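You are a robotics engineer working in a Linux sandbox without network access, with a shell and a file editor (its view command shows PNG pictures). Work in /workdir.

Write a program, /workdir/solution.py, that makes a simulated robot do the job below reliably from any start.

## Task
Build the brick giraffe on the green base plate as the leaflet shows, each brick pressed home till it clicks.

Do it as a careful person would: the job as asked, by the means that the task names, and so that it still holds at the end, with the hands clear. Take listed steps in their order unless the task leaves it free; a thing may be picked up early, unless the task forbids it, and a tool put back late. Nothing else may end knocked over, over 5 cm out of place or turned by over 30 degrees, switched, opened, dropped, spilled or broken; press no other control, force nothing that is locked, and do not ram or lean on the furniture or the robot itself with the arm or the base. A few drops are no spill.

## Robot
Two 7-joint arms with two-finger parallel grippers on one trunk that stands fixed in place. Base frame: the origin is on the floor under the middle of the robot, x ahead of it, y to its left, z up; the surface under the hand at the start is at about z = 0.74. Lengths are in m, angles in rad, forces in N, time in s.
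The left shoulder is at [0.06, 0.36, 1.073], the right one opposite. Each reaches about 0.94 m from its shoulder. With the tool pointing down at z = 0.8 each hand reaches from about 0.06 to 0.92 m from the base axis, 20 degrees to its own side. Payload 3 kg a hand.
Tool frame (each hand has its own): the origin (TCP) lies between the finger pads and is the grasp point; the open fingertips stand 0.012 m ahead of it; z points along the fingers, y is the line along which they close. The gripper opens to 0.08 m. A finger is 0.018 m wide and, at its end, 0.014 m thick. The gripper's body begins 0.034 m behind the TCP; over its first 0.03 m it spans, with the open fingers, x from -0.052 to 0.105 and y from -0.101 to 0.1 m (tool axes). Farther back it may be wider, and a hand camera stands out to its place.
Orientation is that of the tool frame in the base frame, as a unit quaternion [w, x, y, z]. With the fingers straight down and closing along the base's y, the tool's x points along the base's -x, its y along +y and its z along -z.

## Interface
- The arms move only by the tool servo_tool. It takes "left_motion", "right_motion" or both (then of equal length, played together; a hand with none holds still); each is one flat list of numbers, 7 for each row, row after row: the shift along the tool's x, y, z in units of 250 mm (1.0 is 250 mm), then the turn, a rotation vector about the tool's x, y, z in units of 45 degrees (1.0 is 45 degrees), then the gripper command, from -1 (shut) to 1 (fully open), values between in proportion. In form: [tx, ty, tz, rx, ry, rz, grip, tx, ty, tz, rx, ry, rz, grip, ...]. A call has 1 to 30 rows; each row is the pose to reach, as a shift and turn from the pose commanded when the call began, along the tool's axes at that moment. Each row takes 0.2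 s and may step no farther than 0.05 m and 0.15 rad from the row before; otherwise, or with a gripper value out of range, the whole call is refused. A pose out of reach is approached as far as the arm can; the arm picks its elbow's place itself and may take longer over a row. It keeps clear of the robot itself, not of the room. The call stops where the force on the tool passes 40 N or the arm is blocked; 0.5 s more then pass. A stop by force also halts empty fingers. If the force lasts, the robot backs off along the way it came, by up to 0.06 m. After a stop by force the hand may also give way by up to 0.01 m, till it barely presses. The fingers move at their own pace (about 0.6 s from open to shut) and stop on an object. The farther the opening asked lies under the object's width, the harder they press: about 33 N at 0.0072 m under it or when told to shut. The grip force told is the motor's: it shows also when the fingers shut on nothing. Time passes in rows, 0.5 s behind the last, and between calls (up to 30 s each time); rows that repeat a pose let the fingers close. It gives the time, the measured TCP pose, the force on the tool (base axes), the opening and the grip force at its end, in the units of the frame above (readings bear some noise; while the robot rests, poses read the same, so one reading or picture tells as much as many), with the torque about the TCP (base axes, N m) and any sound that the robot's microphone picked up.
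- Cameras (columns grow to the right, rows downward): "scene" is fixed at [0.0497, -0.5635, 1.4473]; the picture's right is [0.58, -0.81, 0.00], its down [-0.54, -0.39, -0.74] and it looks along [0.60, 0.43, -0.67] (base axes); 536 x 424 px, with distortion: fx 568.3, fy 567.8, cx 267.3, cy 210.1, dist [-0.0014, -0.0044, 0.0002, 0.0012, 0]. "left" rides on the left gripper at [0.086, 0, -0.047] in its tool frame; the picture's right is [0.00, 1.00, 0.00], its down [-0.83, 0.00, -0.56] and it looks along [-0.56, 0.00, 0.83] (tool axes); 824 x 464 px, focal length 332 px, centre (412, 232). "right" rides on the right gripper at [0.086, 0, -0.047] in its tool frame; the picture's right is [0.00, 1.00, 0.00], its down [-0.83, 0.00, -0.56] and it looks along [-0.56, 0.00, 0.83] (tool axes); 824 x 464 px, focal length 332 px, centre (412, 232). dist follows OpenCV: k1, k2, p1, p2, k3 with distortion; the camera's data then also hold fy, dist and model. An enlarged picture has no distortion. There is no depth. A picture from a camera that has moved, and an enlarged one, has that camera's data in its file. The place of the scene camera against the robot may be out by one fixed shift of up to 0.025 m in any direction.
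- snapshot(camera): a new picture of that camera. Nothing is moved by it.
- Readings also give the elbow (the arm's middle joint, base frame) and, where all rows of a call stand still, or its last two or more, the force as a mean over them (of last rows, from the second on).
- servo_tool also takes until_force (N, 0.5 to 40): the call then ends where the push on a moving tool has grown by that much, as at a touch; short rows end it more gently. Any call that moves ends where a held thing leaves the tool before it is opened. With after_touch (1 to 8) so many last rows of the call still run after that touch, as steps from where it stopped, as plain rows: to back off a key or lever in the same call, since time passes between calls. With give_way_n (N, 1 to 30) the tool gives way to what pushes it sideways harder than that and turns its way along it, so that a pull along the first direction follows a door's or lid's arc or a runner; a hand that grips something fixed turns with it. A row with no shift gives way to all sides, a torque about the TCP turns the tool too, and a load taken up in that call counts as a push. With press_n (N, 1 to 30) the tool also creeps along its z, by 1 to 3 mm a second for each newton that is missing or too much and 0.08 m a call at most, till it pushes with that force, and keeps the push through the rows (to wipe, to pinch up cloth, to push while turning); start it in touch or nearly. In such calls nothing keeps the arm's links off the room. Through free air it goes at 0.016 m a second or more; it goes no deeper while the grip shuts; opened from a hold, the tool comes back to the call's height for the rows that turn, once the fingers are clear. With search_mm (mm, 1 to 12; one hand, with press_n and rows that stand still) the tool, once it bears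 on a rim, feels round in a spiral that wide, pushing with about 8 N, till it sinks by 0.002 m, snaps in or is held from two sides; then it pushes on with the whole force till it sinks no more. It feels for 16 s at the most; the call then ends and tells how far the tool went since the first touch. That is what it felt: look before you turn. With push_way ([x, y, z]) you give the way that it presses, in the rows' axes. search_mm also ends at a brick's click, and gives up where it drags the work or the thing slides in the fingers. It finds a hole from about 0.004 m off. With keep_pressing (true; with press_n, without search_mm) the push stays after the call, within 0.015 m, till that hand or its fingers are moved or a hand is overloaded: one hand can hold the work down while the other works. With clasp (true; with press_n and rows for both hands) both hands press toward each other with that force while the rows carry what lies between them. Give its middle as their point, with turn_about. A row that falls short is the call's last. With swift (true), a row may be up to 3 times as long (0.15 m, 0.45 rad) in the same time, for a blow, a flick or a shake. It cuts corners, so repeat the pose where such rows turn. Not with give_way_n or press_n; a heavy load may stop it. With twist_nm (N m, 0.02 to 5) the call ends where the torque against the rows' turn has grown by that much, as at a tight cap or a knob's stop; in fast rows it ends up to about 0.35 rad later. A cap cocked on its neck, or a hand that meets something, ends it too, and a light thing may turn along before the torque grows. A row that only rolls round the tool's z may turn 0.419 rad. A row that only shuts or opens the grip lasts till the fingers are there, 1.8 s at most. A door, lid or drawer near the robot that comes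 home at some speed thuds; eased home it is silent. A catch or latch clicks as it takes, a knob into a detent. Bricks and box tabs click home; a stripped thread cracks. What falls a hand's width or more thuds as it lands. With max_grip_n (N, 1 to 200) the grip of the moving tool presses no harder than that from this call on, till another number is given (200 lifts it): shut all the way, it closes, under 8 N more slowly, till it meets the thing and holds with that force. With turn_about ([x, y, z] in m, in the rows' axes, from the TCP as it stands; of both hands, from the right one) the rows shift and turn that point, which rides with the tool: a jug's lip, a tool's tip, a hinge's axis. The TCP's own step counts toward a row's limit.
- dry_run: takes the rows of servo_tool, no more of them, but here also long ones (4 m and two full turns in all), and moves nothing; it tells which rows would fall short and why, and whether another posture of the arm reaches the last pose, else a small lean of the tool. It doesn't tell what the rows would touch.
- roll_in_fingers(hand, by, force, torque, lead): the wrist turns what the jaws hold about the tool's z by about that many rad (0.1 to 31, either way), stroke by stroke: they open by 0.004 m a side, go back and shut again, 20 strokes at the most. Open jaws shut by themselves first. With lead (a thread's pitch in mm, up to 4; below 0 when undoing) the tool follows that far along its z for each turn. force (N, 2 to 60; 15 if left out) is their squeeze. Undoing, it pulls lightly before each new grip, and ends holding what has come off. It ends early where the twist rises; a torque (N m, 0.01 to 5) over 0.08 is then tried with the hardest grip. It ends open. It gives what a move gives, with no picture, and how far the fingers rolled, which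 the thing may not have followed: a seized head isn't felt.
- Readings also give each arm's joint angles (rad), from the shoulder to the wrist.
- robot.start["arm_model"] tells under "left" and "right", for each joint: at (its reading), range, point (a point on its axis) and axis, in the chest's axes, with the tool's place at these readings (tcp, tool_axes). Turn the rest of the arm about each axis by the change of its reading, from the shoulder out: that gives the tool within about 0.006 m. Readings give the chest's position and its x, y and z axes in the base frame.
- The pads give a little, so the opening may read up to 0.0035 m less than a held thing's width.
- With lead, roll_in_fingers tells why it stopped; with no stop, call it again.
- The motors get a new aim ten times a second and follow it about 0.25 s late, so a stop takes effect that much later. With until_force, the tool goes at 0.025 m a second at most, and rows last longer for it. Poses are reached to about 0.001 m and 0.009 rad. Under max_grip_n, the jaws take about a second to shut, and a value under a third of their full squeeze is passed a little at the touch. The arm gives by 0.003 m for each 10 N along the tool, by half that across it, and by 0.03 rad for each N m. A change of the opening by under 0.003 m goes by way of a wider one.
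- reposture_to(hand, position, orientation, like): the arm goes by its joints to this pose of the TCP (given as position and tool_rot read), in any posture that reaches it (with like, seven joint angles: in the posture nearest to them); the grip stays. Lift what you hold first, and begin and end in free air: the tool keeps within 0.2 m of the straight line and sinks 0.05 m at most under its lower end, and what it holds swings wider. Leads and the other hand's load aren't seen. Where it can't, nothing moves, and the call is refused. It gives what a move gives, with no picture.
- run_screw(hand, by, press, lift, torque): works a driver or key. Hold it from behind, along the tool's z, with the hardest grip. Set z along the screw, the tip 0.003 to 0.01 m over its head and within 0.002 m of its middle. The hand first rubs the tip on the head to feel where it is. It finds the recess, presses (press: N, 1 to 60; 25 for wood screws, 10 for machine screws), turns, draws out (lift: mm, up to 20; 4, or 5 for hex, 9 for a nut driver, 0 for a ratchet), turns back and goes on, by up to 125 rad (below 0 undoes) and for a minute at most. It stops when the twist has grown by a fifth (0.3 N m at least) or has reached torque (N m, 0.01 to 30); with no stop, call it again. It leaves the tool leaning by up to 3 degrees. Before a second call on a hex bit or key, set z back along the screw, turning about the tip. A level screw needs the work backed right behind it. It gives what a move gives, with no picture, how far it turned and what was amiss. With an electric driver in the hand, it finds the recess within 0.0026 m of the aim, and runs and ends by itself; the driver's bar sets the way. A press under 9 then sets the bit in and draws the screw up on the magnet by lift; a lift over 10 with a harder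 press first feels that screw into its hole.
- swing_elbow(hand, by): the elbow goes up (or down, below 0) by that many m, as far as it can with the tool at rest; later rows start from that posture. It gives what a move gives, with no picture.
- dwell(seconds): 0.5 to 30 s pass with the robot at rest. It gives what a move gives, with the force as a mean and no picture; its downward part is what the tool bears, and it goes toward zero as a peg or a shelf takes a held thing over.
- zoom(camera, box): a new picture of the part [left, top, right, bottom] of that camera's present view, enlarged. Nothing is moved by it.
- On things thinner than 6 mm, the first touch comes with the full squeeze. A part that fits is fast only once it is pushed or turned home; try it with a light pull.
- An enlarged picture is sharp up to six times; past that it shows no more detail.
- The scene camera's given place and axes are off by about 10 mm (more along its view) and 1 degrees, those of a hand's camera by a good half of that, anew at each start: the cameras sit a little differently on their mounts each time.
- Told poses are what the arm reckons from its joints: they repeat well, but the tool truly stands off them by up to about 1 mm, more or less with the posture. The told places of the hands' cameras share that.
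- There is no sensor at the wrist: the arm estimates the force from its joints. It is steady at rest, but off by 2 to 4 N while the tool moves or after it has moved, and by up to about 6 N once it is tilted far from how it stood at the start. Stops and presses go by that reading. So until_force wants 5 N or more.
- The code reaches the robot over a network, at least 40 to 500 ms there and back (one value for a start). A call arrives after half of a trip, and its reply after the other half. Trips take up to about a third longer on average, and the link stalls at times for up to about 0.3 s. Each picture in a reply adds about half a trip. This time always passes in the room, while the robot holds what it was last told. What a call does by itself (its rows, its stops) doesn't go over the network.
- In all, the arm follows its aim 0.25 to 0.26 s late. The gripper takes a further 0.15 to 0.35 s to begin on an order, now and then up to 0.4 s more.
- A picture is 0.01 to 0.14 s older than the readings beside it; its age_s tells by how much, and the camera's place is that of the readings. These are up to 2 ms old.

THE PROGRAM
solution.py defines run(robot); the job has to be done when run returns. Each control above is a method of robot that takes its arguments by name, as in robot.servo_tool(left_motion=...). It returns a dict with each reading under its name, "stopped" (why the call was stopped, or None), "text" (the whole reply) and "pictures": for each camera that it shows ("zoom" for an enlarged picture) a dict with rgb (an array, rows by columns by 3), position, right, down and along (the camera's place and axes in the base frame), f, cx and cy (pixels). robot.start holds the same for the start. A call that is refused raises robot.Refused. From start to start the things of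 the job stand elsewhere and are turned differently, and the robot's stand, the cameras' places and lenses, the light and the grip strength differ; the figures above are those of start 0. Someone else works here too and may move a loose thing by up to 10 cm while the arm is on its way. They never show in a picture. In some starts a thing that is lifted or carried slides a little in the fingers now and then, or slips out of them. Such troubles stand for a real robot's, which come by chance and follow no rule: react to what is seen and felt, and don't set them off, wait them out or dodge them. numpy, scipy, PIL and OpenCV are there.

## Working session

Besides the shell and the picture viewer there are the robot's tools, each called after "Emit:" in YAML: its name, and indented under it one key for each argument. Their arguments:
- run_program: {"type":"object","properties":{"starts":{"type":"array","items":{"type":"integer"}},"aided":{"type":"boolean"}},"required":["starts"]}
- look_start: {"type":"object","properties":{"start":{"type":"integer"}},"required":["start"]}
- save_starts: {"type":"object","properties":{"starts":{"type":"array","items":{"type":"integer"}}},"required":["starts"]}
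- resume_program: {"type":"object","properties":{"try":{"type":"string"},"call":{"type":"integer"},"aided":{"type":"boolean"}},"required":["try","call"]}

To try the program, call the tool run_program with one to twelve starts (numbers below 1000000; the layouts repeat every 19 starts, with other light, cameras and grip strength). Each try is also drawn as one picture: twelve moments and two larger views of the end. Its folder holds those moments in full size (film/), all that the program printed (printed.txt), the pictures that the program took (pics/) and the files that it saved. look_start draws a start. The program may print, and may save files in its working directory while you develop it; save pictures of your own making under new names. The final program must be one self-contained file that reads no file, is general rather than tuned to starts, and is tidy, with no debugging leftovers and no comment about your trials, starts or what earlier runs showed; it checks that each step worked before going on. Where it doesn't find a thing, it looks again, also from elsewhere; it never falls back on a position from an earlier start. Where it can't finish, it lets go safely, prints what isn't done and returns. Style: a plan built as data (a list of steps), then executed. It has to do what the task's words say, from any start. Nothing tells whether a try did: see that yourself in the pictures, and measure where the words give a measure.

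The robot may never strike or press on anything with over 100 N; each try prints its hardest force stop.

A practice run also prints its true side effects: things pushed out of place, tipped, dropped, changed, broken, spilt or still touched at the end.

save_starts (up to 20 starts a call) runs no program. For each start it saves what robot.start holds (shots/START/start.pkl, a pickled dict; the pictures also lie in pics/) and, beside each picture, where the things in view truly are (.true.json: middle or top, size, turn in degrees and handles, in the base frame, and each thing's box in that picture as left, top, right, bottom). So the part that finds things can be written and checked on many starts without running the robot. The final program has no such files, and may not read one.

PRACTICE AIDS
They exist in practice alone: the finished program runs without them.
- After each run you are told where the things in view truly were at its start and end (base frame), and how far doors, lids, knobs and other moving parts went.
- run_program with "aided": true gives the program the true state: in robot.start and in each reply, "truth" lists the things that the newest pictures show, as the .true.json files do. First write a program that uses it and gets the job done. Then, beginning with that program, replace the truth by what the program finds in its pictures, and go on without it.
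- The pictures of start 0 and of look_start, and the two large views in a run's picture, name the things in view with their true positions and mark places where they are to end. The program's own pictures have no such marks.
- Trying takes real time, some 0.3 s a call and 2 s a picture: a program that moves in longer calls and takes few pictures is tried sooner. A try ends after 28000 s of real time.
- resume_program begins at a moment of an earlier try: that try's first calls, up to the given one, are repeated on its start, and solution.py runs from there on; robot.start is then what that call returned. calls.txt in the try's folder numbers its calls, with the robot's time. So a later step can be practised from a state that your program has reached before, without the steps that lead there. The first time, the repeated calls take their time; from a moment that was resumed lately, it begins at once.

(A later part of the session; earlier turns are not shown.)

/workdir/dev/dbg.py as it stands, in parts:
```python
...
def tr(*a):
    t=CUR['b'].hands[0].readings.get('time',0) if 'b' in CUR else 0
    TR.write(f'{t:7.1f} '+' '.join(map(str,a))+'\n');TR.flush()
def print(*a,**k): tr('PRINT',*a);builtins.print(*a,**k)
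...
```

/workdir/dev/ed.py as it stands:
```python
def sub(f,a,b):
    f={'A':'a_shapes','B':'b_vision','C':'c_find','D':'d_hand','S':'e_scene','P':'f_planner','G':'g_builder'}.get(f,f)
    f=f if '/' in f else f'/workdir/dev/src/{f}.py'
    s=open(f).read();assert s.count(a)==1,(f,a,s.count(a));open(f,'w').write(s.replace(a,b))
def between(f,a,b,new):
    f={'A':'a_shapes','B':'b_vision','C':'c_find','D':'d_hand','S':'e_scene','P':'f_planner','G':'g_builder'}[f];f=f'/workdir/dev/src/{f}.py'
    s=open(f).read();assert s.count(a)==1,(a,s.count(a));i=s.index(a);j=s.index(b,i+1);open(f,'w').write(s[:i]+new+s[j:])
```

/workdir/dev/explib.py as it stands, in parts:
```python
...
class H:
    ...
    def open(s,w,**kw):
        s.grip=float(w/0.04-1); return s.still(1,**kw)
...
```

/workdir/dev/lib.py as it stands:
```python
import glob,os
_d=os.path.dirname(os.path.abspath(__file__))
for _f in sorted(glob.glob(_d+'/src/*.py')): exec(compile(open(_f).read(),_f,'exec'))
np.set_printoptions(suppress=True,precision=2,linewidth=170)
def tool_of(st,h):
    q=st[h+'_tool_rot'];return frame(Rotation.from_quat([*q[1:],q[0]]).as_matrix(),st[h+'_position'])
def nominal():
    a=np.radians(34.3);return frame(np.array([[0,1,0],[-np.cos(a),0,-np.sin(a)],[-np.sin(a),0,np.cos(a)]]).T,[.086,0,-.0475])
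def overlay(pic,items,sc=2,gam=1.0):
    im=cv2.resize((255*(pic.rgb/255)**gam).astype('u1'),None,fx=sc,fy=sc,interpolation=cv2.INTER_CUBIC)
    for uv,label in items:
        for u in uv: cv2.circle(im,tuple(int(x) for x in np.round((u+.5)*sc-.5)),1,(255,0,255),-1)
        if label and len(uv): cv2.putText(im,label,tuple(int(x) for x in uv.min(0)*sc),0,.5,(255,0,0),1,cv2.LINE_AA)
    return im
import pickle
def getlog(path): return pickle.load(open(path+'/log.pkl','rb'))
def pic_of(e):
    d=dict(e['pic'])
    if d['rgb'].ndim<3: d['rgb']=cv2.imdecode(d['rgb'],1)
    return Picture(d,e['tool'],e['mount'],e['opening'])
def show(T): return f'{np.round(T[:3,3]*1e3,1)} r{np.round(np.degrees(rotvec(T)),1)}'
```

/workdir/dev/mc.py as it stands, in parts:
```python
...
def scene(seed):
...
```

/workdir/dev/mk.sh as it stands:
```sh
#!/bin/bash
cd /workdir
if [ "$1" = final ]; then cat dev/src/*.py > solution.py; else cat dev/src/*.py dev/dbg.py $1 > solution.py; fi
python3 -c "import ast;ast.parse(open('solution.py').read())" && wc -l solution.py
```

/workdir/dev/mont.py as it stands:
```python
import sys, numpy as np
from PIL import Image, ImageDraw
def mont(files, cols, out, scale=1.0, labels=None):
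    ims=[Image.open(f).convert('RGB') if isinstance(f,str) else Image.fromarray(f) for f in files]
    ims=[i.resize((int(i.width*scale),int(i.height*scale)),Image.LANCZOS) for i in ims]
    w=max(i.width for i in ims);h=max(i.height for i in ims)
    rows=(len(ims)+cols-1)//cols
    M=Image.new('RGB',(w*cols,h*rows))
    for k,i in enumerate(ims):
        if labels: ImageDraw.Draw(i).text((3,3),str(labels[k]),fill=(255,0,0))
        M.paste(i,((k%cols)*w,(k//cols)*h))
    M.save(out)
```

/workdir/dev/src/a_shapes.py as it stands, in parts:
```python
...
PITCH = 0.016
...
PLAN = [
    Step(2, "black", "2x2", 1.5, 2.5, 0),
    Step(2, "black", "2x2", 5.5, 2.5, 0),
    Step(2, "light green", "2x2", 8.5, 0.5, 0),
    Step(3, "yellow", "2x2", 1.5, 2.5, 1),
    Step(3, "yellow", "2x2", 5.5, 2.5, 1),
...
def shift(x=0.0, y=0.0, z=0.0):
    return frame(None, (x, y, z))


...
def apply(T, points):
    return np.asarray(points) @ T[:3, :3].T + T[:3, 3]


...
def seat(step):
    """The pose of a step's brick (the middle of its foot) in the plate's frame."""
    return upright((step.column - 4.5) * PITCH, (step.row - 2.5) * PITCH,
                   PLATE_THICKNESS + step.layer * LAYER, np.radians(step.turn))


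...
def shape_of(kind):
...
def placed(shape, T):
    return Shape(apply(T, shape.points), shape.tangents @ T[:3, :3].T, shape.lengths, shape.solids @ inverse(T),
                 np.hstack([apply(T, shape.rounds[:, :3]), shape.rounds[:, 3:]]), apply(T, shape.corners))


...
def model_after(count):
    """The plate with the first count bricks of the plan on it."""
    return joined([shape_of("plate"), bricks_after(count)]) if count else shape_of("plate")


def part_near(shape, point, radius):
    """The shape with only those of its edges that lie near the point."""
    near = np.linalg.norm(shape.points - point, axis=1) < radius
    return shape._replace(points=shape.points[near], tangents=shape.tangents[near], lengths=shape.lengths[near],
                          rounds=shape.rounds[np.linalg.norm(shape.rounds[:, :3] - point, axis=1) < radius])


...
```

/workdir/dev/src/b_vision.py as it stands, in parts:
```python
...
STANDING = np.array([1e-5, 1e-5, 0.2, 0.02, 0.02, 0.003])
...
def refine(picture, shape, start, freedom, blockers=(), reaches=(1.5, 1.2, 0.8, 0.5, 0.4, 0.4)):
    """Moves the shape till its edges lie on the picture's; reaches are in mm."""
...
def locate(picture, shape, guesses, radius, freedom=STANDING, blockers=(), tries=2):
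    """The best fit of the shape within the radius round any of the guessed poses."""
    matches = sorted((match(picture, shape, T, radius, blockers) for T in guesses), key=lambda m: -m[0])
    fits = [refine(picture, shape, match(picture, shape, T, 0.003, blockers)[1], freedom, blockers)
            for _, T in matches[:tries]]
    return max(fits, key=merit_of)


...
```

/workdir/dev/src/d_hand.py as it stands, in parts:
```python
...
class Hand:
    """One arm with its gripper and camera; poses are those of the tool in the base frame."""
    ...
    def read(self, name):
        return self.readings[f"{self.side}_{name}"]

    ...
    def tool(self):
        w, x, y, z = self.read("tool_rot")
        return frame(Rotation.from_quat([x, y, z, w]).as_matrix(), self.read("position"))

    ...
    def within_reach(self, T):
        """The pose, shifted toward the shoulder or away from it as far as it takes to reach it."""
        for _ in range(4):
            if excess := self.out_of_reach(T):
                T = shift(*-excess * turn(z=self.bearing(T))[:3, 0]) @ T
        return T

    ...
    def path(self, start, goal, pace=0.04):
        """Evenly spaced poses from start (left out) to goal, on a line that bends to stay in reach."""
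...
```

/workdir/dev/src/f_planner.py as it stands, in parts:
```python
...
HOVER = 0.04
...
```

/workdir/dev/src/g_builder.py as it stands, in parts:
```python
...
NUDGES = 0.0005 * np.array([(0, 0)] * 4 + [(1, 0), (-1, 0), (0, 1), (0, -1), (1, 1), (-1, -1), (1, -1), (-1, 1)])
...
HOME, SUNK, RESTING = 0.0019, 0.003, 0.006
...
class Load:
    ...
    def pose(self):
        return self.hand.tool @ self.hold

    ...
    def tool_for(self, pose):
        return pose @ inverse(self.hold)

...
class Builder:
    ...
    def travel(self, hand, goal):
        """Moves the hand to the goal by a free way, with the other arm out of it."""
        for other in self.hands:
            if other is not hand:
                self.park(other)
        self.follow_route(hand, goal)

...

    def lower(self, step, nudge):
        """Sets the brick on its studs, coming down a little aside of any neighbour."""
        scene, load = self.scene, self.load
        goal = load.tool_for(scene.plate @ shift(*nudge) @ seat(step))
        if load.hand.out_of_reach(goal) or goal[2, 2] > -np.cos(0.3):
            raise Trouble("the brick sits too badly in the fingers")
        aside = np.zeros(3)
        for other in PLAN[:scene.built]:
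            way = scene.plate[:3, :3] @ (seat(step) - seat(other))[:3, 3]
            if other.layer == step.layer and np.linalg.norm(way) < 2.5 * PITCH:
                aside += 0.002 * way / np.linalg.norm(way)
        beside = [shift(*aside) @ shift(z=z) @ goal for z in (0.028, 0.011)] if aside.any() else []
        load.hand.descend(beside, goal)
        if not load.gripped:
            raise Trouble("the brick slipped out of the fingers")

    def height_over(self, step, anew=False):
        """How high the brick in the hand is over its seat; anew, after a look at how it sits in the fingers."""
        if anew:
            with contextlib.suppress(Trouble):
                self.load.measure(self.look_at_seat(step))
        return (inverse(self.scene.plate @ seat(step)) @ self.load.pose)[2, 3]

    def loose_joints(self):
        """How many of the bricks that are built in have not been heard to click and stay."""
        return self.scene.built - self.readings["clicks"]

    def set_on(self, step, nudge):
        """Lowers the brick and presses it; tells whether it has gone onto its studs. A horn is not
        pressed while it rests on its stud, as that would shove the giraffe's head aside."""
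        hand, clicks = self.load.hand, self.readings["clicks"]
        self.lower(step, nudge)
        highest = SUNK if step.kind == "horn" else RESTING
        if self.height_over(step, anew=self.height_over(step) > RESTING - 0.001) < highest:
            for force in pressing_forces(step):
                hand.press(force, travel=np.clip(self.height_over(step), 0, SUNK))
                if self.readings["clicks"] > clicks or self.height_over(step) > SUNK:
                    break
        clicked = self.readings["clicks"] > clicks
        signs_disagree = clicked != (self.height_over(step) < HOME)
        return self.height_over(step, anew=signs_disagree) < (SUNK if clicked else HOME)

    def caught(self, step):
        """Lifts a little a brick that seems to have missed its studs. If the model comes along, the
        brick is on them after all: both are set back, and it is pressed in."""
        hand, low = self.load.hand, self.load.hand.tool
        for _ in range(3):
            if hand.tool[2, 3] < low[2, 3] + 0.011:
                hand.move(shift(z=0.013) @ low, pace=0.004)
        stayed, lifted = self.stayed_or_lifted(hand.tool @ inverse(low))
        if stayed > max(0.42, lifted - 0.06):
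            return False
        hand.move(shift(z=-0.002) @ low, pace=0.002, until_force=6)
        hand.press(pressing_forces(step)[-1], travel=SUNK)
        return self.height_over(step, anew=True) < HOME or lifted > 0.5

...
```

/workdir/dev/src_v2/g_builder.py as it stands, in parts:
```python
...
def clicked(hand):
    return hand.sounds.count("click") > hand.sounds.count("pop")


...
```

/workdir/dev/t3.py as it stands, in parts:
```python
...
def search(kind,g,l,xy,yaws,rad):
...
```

```bash
cd /workdir; grep -l "perhaps not done" runs/*/printed.txt; grep -n "HEARD\|========" runs/028_start114/trace.txt | cut -c1-40,120-220 | tail -14; sed -n "530,553p;598,630p" runs/028_start114/trace.txt | cut -c1-200
```

```text
runs/024_start70/printed.txt
runs/024_start75/printed.txt
runs/028_start114/printed.txt
401:  531.5     play l 8 {'press_n': 20}op 0.0309 g 35.7  HEARD click
406:  534.0 carry_out ======== 13 yellow
425:  557.2     play l 8 {'press_n': 20}op 0.0307 g 35.4  HEARD click
430:  559.7 carry_out ======== 14 brown 
449:  583.0     play l 8 {'press_n': 20}op 0.0309 g 36.8  HEARD click
454:  585.3 carry_out ======== 15 yellow
473:  609.4     play l 8 {'press_n': 20}op 0.0308 g 35.4  HEARD click
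478:  611.7 carry_out ======== 16 yellow
498:  638.3     play r 8 {'press_n': 20}op 0.0309 g 35.9  HEARD click
503:  640.9 carry_out ======== 17 yellow
534:  695.4     play l 8 {'press_n': 30}op 0.0307 g 35.9  HEARD click
539:  698.4 carry_out ======== 18 black 
599:  771.9 carry_out ======== 19 black 
617:  795.2     play l 6 {'until_force':] op 0.0148 g 36.2 STOP stopped in row 6 (left hand): the force on the tool changed by as much HEARD 
  689.3     play l 4 {'until_force': 9} [ 615.2 -130.6  975.7] h-79.0 tilt1.0 err [-0.2 -0.2 -0.3] F [ 0.5 -1.4  1.6] op 0.0307 g 36.5  
  690.6     play l 2 {'until_force': 9} [ 615.  -130.3  974.5] h-79.0 tilt1.0 err [-0.3  0.2  0. ] F [ 0.2 -2.   1.5] op 0.0307 g 36.2  
  692.9     play l 6 {'until_force': 6} [ 615.4 -130.4  970.3] h-79.0 tilt1.3 err [ 0.3 -0.1  4.8] F [ 0.2 -2.   1.1] op 0.0307 g 36.0 STOP stopped in row 6 (left hand): the force on the tool changed 
  692.9   -> lower rel [-0.1 -0.1  3.3] r[-0.1  0.3  0.2]
  695.4     play l 8 {'press_n': 30} [ 614.4 -129.   966.5] h-79.0 tilt2.0 err [-1.   1.4 -3.8] F [ 0.4 -0.9 29.7] op 0.0307 g 35.9  HEARD click
  695.4   -> set_on True rel [ 1.2  0.4 -0.4] r[-0.7  1.   0.2]
  695.4 press_home 
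  698.4     play l 4  [ 612.4 -127.5  992.1] h-79.0 tilt1.1 err [ -2.    1.5 -19.4] F [-0.2 -1.   0.3] op 0.0437 g 0.0  
  698.4   -> press_home loose 0
  698.4 carry_out ======== 18 black horn
  698.4 pick left black horn [648.6  56.7 749.2] h0.0 tilt0.0 up 1.00 grip [ 0.   0.  18.5] h180.0 tilt0.0 open 0.030 cost 0.47
  702.4     play l 15  [650.   55.8 797.5] h-90.3 tilt0.3 err [ 1.4 -0.9 -0.2] F [ 0.1 -1.7  1.4] op 0.0297 g 0.1  
  702.4     look 56 left f=778
  702.4     locate pinpoint sup 0.81 seen 0.14 [ 0.8 -0.6 -1.2] r[ 0.  -0.  -3.4]
  705.5     play l 5 {'until_force': 9} [649.7  58.4 768.4] h-93.4 tilt0.1 err [0.3 0.9 0.7] F [ 0.3 -1.9  1.3] op 0.0297 g 0.1  
  707.2     play l 1  [649.7  58.4 768.4] h-93.4 tilt0.1 err [0. 0. 0.] F [-0.1 -1.8  1.2] op 0.0146 g 35.9  
  710.9     play l 13  [ 626.6 -145.2 1025. ] h-79.4 tilt0.1 err [ 0.3 -0.5 -0.2] F [ 0.1 -2.1  0.4] op 0.0146 g 36.3  
  710.9 sight 
  710.9     look 57 left f=470
  710.9     locate measure sup 0.73 seen 0.05 [-1.4 -0.1 -1.4] r[ 0.2 -2.1  0. ]
  710.9     locate sight sup 0.75 seen 0.28 [ 1.5  0.9 -0.3] r[-0.   0.  -0.3]
  710.9   -> sight plate [ 618.8 -153.7  747.9] h100.4 tilt0.0 grip [ 3.1 -0.  20.5] h-180.0 tilt2.1
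  710.9 set_on 
  710.9 lower 
  771.9   -> press_home loose 1
  771.9 carry_out ======== 19 black horn
  771.9 pick left black horn [486.9 314.8 740.2] h-0.0 tilt0.0 up 1.00 grip [ 0.   0.  18.5] h-90.0 tilt0.0 open 0.030 cost 0.84
  776.6     play l 19  [487.4 316.  790.6] h-60.1 tilt0.1 err [0.5 1.2 1.9] F [-0.5 -1.7  1.4] op 0.0298 g 0.1  
  776.6     look 61 left f=637
  776.6     locate pinpoint sup 0.77 seen 0.14 [ 0.9 -0.4 -1.3] r[ 0.   0.  -3.4]
  779.9     play l 5 {'until_force': 9} [487.3 316.1 758.6] h-63.2 tilt0.1 err [ 0.2  0.5 -0.1] F [ 0.7 -1.6  1.1] op 0.0298 g 0.1  
  781.4     play l 1  [487.2 316.1 758.7] h-63.2 tilt0.1 err [-0.1  0.   0.1] F [ 0.9 -1.2  0.8] op 0.0148 g 36.2  
  786.7     play l 21  [ 608.3 -149.  1023.9] h10.3 tilt0.2 err [-1.3 -1.3 -0.6] F [ 0.5 -0.7  1.1] op 0.0148 g 36.1  
  786.7 sight 
  786.7     look 62 left f=502
  786.7     locate measure sup 0.66 seen 0.04 [ 0.3 -1.4 -1.1] r[1.6 0.1 0. ]
  786.7     locate measure sup 0.66 seen 0.04 [ 0.3  7.6 -3. ] r[24.5  0.2  0.1]
  786.7     locate sight sup 0.67 seen 0.65 [ 2.2 -2.6 -0.9] r[-0.   0.   1.1]
  786.7   -> sight plate [ 621.5 -151.8  747.3] h101.6 tilt0.0 grip [-0.   2.3 19.6] h-89.7 tilt1.6
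  786.7 set_on 
  786.7 lower 
  791.5     play l 8 {'until_force': 9} [ 609.7 -146.3  993.9] h12.2 tilt1.6 err [-0.1 -0.2  0.2] F [-0.6 -1.9  1.5] op 0.0148 g 36.2  
  792.7     play l 2 {'until_force': 9} [ 609.5 -146.2  992.6] h11.9 tilt1.5 err [-0.3 -0.   0.4] F [-0.2 -1.9  0. ] op 0.0148 g 36.8  
  795.2     play l 6 {'until_force': 6} [ 609.6 -146.4  985.5] h11.8 tilt1.7 err [-0.  -0.2  2.3] F [ 0.5 -2.1  0.8] op 0.0148 g 36.2 STOP stopped in row 6 (left hand): the force on the tool changed b
  795.2   -> lower rel [-0.3  0.2  0.8] r[-0.2  0.1 -0.1]
  797.7     play l 8 {'press_n': 10} [ 609.2 -146.1  985.3] h11.8 tilt1.6 err [-0.4  0.3 -0.2] F [-0.2 -2.7  9.7] op 0.0148 g 36.1  
  797.7   -> set_on True rel [-0.1  0.6  0.6] r[-0.   0.5 -0.1]
  797.7 press_home 
  800.0     play l 4  [ 609.2 -144.7 1023.6] h11.7 tilt1.3 err [ 0.   1.4 -6.7] F [ 0.8 -1.3  0.8] op 0.0279 g 0.2  
  800.0   -> press_home loose 1
  803.6     play l 14  [ 458.9  325.3 1098.9] h0.1 tilt0.3 err [-1.1 -0.6 -1.1] F [-0.1 -1.7  1.8] op 0.0279 g 0.0  
  803.6 PRINT perhaps not done: 1 of the joints were not heard to click home
  803.6 PRINT 20 of 20 bricks are built in
```

```bash
cd /workdir; python3 dev/v.py 1 0.7 028_start114:57,59,60,62 2>&1 | tail -3; cat dev/v.py | head -20
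```

```text
import sys;sys.path.insert(0,'dev')
from lib import *
from mont import mont
# usage: v.py scale gamma run:idx ...
sc=float(sys.argv[1]);gam=float(sys.argv[2]);ims=[];cache={}
for a in sys.argv[3:]:
    r,k=a.split(':');L=cache.setdefault(r,None) or getlog('runs/'+r);cache[r]=L
    for i in k.split(','):
        e=L['log'][int(i)];p=pic_of(e);im=(255*(p.rgb/255)**gam).astype('u1')
        im=cv2.resize(im,(824,464));cv2.putText(im,f'{r}:{i} {e["where"][-1]}',(5,20),0,.7,(255,0,0),2);ims.append(im)
mont(ims,2 if len(ims)<5 else 3,'dev/m1.png',sc)
```

View /workdir/dev/m1.png

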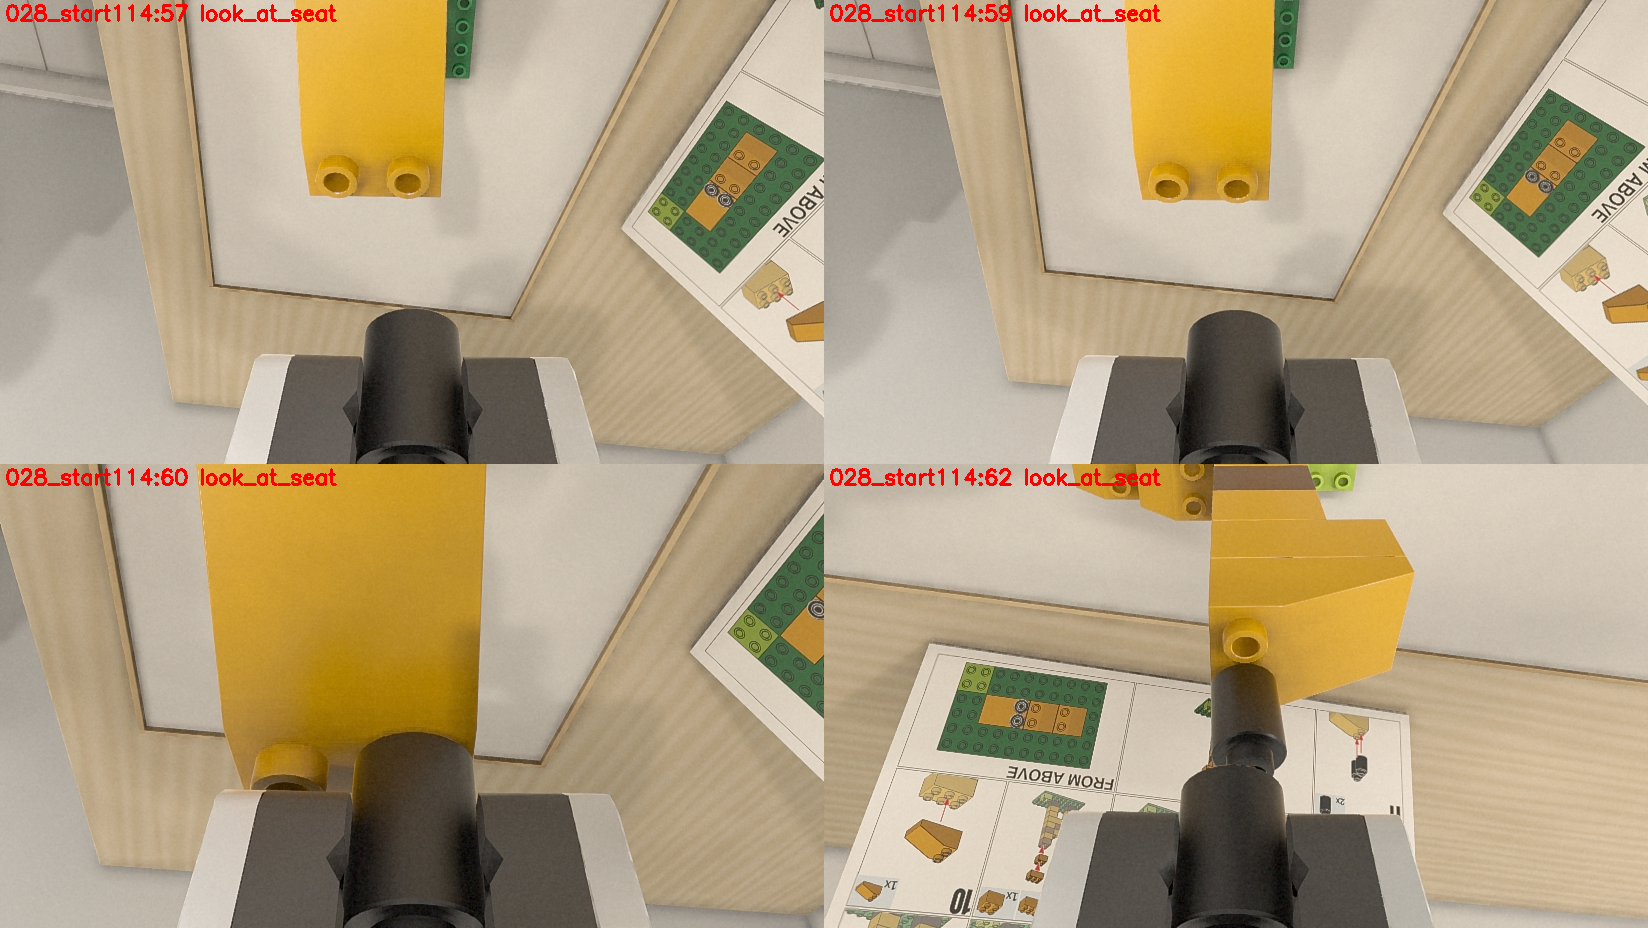

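```bash
cd /workdir; cat > dev/t62.py <<'E'
import glob,re,collections
C=collections.Counter()
for r in sorted(glob.glob('runs/0[12]*/trace.txt')):
    if int(r[5:8])<14: continue
    L=open(r).read().split('\n');step='';start=None
    for i,l in enumerate(L):
        if '========' in l: step=l.split('======== ')[1]
        if re.search(r'\d set_on',l): start=i
        if '-> set_on' in l and start:
            seg=L[start:i];click=[s for s in seg if 'HEARD' in s and 'click' in s]
            ok='True' in l
            low=[s for s in seg if '-> lower' in s]
            if 'horn' in step and ok:
                z=float(re.findall(r'-?\d+\.\d*',low[0].split('rel')[1])[2]);last=[s for s in seg if "'until_force': 6" in s]
                C['horn',bool(click) and ('press' if 'press_n' in click[0] else 'lower'),'stopped' if last and 'STOP' in last[0] else 'ran out',round(z*2)/2]+=1
            if ok and not click:
                nxt=[s for s in L[i:i+25] if 'HEARD' in s or '-> press_home' in s or 'PRINT' in s][:2]
                print(r[5:-10],step,l[:70],[s[-22:] for s in nxt])
for k in sorted(C,key=str): print(k,C[k])
E
python3 dev/t62.py
```

```text
014_start22 11 brown 2x2   427.3   -> set_on True rel [-0.1 -0.7  2.9] r[-0.3  0.6  0.1] ['31 g 35.6  HEARD click', ' -> press_home loose 0']
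015_start16 12 yellow 2x2 slope   953.7   -> set_on True rel [-0.8  0.2  0.1] r[0.  0.4 0.3] ['08 g 39.4  HEARD click', ' -> press_home loose 0']
016_start2 16 yellow 2x3   907.3   -> set_on True rel [0.9 0.4 2.7] r[ 0.3 -0.1  0. ] []
016_start2 16 yellow 2x3   932.6   -> set_on True rel [0.  0.3 2.8] r[ 1.   0.2 -0.1] []
016_start2 16 yellow 2x3   958.0   -> set_on True rel [1.  0.3 3. ] r[ 0.7  0.  -0.1] ['08 g 32.0  HEARD click']
016_start2 19 black horn  1178.0   -> set_on True rel [-0.4  0.1  2.8] r[ 0.4 -0.2  0.1] []
016_start2 19 black horn  1201.4   -> set_on True rel [-0.2  0.2  2.9] r[ 0.4 -0.  -0.2] ['49 g 31.5  HEARD click']
017_start47 1 black 2x2   181.6   -> set_on True rel [-0.2  0.2  0.6] r[-2.   1.  -0.1] ['31 g 29.1  HEARD click', ' -> press_home loose 0']
024_start70 16 yellow 2x3   829.5   -> set_on True rel [ 0.5 -0.2  2.7] r[-0.1  0.1  0.2] ['0431 g 0.0  HEARD thud', ' -> press_home loose 1']
024_start75 16 yellow 2x3   973.8   -> set_on True rel [ 0.5 -0.   2.8] r[ 0.  -0.2 -0. ] ['0439 g 0.1  HEARD thud', ' -> press_home loose 1']
028_start111 14 brown 2x2   457.6   -> set_on True rel [ 0.2 -0.3  0.3] r[ 0.5 -0.3 -0.1] ['437 g 0.1  HEARD click', ' -> press_home loose 0']
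028_start111 16 yellow 2x3   547.9   -> set_on True rel [0.2 0.3 0.7] r[ 0.5 -0.4  0.4] [' not stay on its studs']
028_start114 18 black horn   741.8   -> set_on True rel [-0.  -0.4 -0.3] r[-0.6  0.2  0. ] [' -> press_home loose 1']
('horn', 'lower', 'ran out', -0.5) 6
('horn', 'lower', 'ran out', 0.0) 19
('horn', 'lower', 'ran out', 0.5) 21
('horn', 'lower', 'ran out', 1.0) 5
('horn', 'lower', 'stopped', -0.5) 1
('horn', 'lower', 'stopped', 0.0) 12
('horn', 'lower', 'stopped', 0.5) 9
('horn', 'lower', 'stopped', 1.0) 4
('horn', 'press', 'ran out', 0.0) 7
('horn', 'press', 'ran out', 0.5) 16
('horn', 'press', 'ran out', 1.0) 24
('horn', 'press', 'ran out', 1.5) 2
('horn', 'press', 'stopped', 0.5) 1
('horn', 'press', 'stopped', 1.0) 3
('horn', 'press', 'stopped', 1.5) 1
('horn', 'press', 'stopped', 2.0) 4
('horn', 'press', 'stopped', 2.5) 2
('horn', 'press', 'stopped', 4.0) 3
('horn', 'press', 'stopped', 4.5) 1
('horn', 'press', 'stopped', 5.0) 1
('horn', 'press', 'stopped', 5.5) 1
('horn', False, 'ran out', 0.5) 1
('horn', False, 'stopped', 3.0) 2
```

```bash
cd /workdir; n=$(grep -n "did not stay" runs/028_start111/trace.txt | head -1 | cut -d: -f1); sed -n "$((n-46)),$((n-32))p" runs/028_start111/trace.txt | cut -c1-170; python3 - <<'E'
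import glob,re,numpy as np,collections
D=collections.defaultdict(list)
for r in sorted(glob.glob('runs/02[2578]*/trace.txt')):
    step=0
    for l in open(r):
        if '========' in l: step=int(l.split('======== ')[1].split()[0])
        if '-> survey plate' in l: fl=float(re.findall(r'-?\d+\.\d*',l.split('plate')[1])[2])
        if '-> sight plate' in l: D[step].append(float(re.findall(r'-?\d+\.\d*',l.split('plate')[1])[2])-fl)
for k in sorted(D): print(k,len(D[k]),np.percentile(D[k],[0,5,50,95,100]).round(1))
E
python3 dev/v.py 1 0.8 028_start111:51,52,53,54
```

```text
  511.2   -> caught False
  518.1     play r 4  [585.5 136.  989.2] h-176.9 tilt0.4 err [0.  0.  0.2] F [ 0.8  1.  -0.7] op 0.0307 g 43.2  
  519.0     play r 2  [586.  136.9 986.9] h-176.9 tilt0.4 err [-0.1  0.6 -0.6] F [-1.1  1.2  0.3] op 0.0307 g 43.1  
  519.0 sight 
  519.0     look 51 right f=529
  519.0     locate measure sup 0.79 seen 0.52 [ 0.  0. -0.] r[ 0.2  0.1 -0.1]
  519.0     locate sight sup 0.84 seen 0.37 [-0.4 -1.1 -0.1] r[ 0.  -0.   0.3]
  519.0   -> sight plate [569.7 134.  749.2] h3.7 tilt0.0 grip [-8.   0.2 18.8] h179.9 tilt0.5
  519.0 set_on 
  519.0 lower 
  522.2     play r 4 {'until_force': 9} [586.  135.  956.6] h-176.4 tilt0.6 err [ 0.3 -0.3  0.2] F [-0.1  1.4  0.7] op 0.0307 g 42.8  
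  523.1     play r 2 {'until_force': 9} [586.1 134.9 954.7] h-175.9 tilt0.6 err [ 0.3 -0.2 -0.2] F [-0.7  0.1 -0.9] op 0.0307 g 43.3  
  525.1     play r 6 {'until_force': 6} [586.4 135.2 950.9] h-176.3 tilt0.5 err [0.4 0.2 5. ] F [-1.   1.   0.2] op 0.0307 g 42.7 STOP stopped in row 6 (right hand): the 
  525.1   -> lower rel [0.8 0.  3.5] r[ 0.4 -0.2 -0. ]
  527.2     play r 8 {'press_n': 20} [585.4 135.  950.6] h-176.4 tilt0.6 err [-1.  -0.2 -0.3] F [-0.3  1.7 19.4] op 0.0307 g 43.5  
0 31 [-0.7 -0.6  0.2  0.7  0.7]
1 33 [-0.5 -0.4  0.1  0.4  0.4]
2 33 [-0.4 -0.3  0.1  0.5  0.8]
3 31 [-0.4 -0.2  0.2  0.7  0.8]
4 31 [-0.4 -0.3  0.2  0.8  0.9]
5 32 [-0.3 -0.1  0.2  0.5  0.7]
6 31 [-0.5 -0.3  0.2  0.8  1. ]
7 31 [-0.7 -0.6  0.3  1.   2.2]
8 33 [-0.7 -0.6  0.4  1.3  1.6]
9 34 [-0.3 -0.2  0.5  1.2  1.5]
10 32 [-0.7 -0.4  0.5  1.2  1.6]
11 37 [-0.8 -0.6  0.3  1.3  2.1]
12 31 [-1.2 -0.8  0.3  0.9  1.1]
13 33 [-1.2 -0.7  0.2  1.1  2. ]
14 31 [-1.6 -1.2  0.2  0.8  1.2]
15 33 [-1.4 -1.   0.   0.7  0.9]
16 39 [-0.8 -0.7  0.3  1.8  3.4]
17 32 [-1.  -0.5  0.1  0.7  0.9]
18 49 [-1.3 -1.1  0.   0.9  1.6]
19 50 [-1.9 -0.6  0.5  1.4  1.6]
```

View /workdir/dev/m1.png

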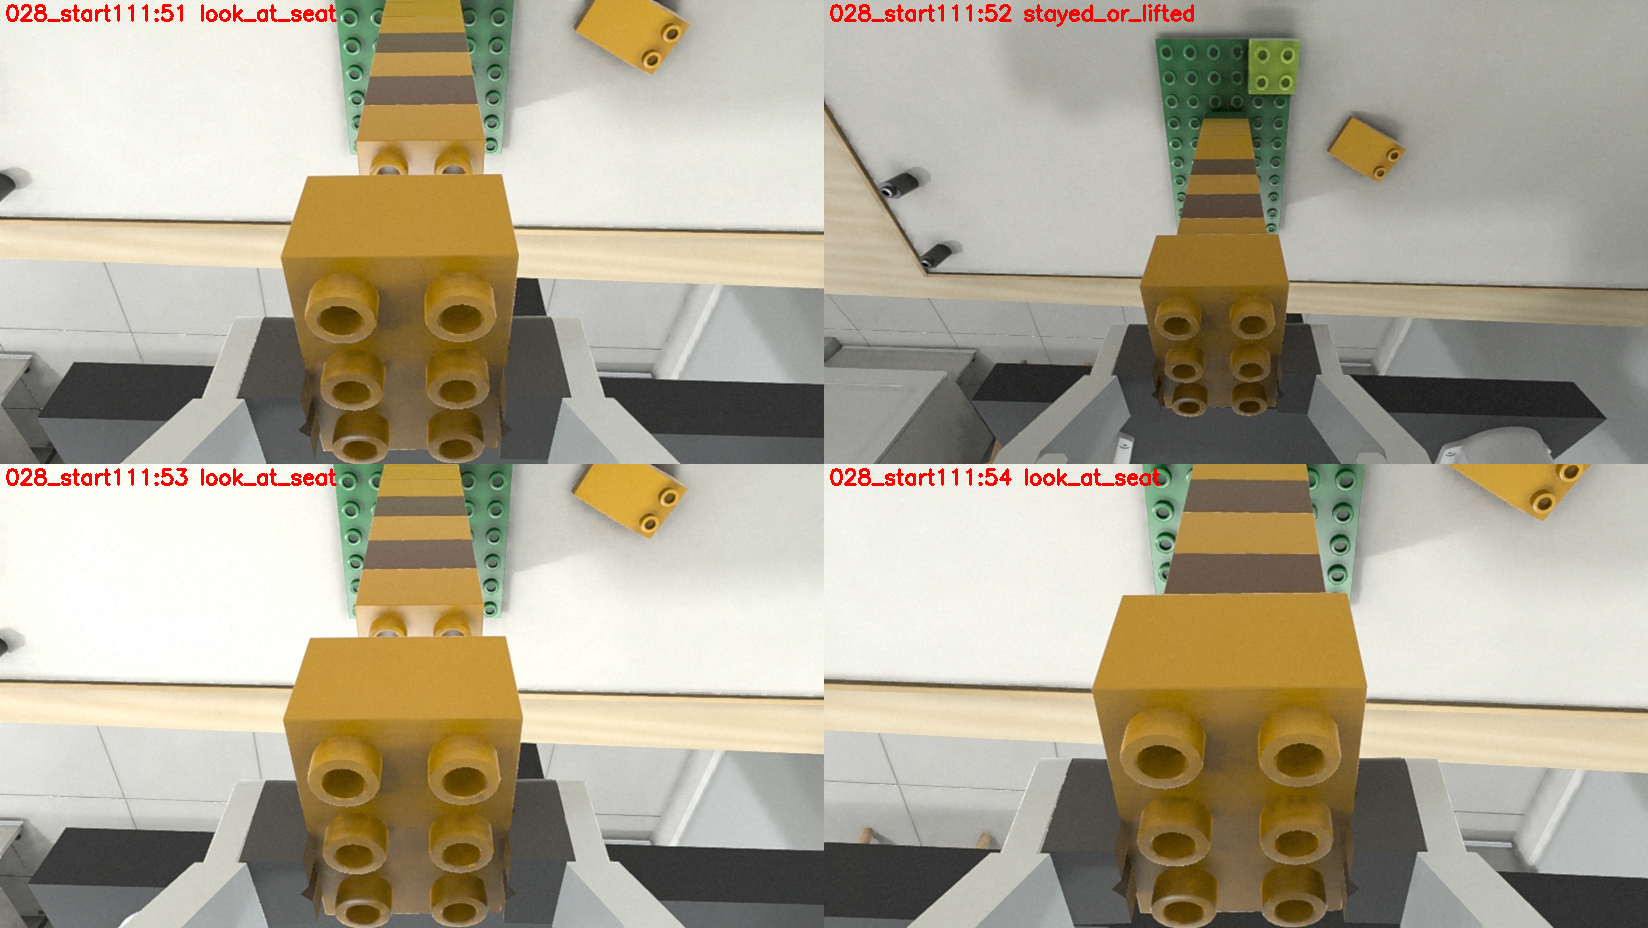

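```bash
cd /workdir; cat > dev/t63.py <<'E'
import glob,re,collections
for want in (16,17,7):
  C=collections.defaultdict(list)
  for r in sorted(glob.glob('runs/0[12]*/trace.txt')):
    if int(r[5:8])<16 or int(r[5:8]) in (23,24): continue
    step=0;n=0;side=None
    for l in open(r):
        if '========' in l: step=int(l.split('======== ')[1].split()[0])
        if step==want and '-> sight' in l:
            n+=1;side=side or ('h180' if abs(float(re.findall(r'h(-?\d+\.\d)',l)[-1]))>90 else 'h0')
    if n: C[side].append(n)
  for k in C: print(want,k,len(C[k]),collections.Counter(C[k]))
E
python3 dev/t63.py; cat > dev/t64.py <<'E'
import sys;sys.path.insert(0,'dev')
from lib import *
L=getlog('runs/028_start111')['log']
for i in (49,51,53):
    e=L[i];p=pic_of(e);k,h=e['load'];pl=e['scene']['plate'];b=e['scene']['built'];st=PLAN[b]
    bl=[placed(shape_of(k),p.tool@h).solids];m=part_near(model_after(b),seat(st)[:3,3],.07)
    for name,f in (('locate',locate(p,m,[pl],.006,STANDING,bl)),('refine',refine(p,m,pl,STANDING,bl)),('stiff',locate(p,m,[pl],.006,STANDING*[1,1,1,1,1,.1],bl)),('again',refine(p,m,locate(p,m,[pl],.006,STANDING,bl).pose,STANDING,bl))):
        print(i,name,round(f.support,2),show(f.pose@seat(st)))
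E
python3 dev/t64.py
```

```text
16 h0 31 Counter({1: 30, 2: 1})
16 h180 27 Counter({1: 23, 4: 3, 2: 1})
17 h180 27 Counter({1: 26, 2: 1})
17 h0 31 Counter({1: 29, 2: 2})
7 h180 29 Counter({1: 29})
7 h0 30 Counter({1: 29, 2: 1})
49 locate 0.85 [594.  136.6 928.7] r[-0.   0.   3.4]
49 refine 0.85 [594.  136.6 928.7] r[-0.   0.   3.4]
49 stiff 0.85 [593.8 136.6 928.3] r[-0.   0.   3.4]
49 again 0.85 [594.  136.6 928.7] r[-0.   0.   3.4]
51 locate 0.84 [593.7 135.6 928.6] r[-0.   0.   3.7]
51 refine 0.84 [593.7 135.6 928.6] r[-0.   0.   3.7]
51 stiff 0.84 [593.7 135.6 928.7] r[-0.   0.   3.7]
51 again 0.84 [593.7 135.6 928.6] r[-0.   0.   3.7]
53 locate 0.76 [594.3 134.9 931.4] r[-0.   0.   4.1]
53 refine 0.79 [593.9 134.7 930.6] r[-0.   0.   4.1]
53 stiff 0.8 [593.3 134.8 929.1] r[-0.   0.   4.2]
53 again 0.76 [594.6 135.  932. ] r[-0.   0.   4.1]
```

```bash
cd /workdir; python3 - <<'E'
import sys;sys.path.insert(0,'dev')
from ed import *
sub('G','''        """Lowers the brick and presses it; tells whether it has gone onto its studs. A horn is not
        pressed while''','''        """Lowers the brick and presses it; tells whether it has clicked onto its studs. A horn is not
        pressed while''')
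sub('G','''        clicked = self.readings["clicks"] > clicks
        signs_disagree = clicked != (self.height_over(step) < HOME)
        return self.height_over(step, anew=signs_disagree) < (SUNK if clicked else HOME)
''','''        return self.readings["clicks"] > clicks and self.height_over(step, anew=self.height_over(step) > HOME) < SUNK
''')
sub('G','''        """Lifts a little a brick that seems to have missed its studs. If the model comes along, the
        brick is on them after all: both are set back, and it is pressed in."""''','''        """Lifts a little a brick that has not clicked. If the model comes along, the brick is on its
        studs after all: both are set back, and it is pressed in."""''')
sub('G','''        scene, load = self.scene, self.load
        for nudge in NUDGES:
            self.travel(load.hand, shift(z=HOVER) @ load.tool_for(scene.plate @ seat(step)))
''','''        scene, load = self.scene, self.load
        for nudge in NUDGES:
            self.hover(step)
''')
sub('G','''    def lower(self, step, nudge):
''','''    def hover(self, step):
        """Brings the brick over its seat, and so far back that it does not hide the seat from the camera."""
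        load = self.load
        above = shift(z=HOVER) @ load.tool_for(self.scene.plate @ seat(step))
        overhang = np.clip(apply(load.hold, load.shape.corners)[:, 0].max() - PITCH, 0, PITCH)
        self.travel(load.hand, load.hand.within_reach(above @ shift(-overhang)))

    def lower(self, step, nudge):
''')
E
cat > dev/exp10.py <<'E'

MUTE={2,7,10,16,18,19}
_call2=Hand.call
def call2(self,control,**a):
    b=CUR['b'];c=self.readings['clicks'];r=_call2(self,control,**a)
    if b.scene and b.load and b.scene.built in MUTE and self.readings['clicks']>c:
        MUTE.discard(b.scene.built);self.readings['clicks']=c;CUR['owed']=CUR.get('owed',0)+1;tr('MUTED')
    return r
Hand.call=call2
_ph=Builder.press_home
def ph(self,step):
    _ph(self,step);self.readings['clicks']+=CUR.pop('owed',0);self.given_up=self.loose_joints();tr('true loose',self.loose_joints())
Builder.press_home=ph
E
dev/mk.sh dev/exp10.py
```

```text
1997 solution.py
```

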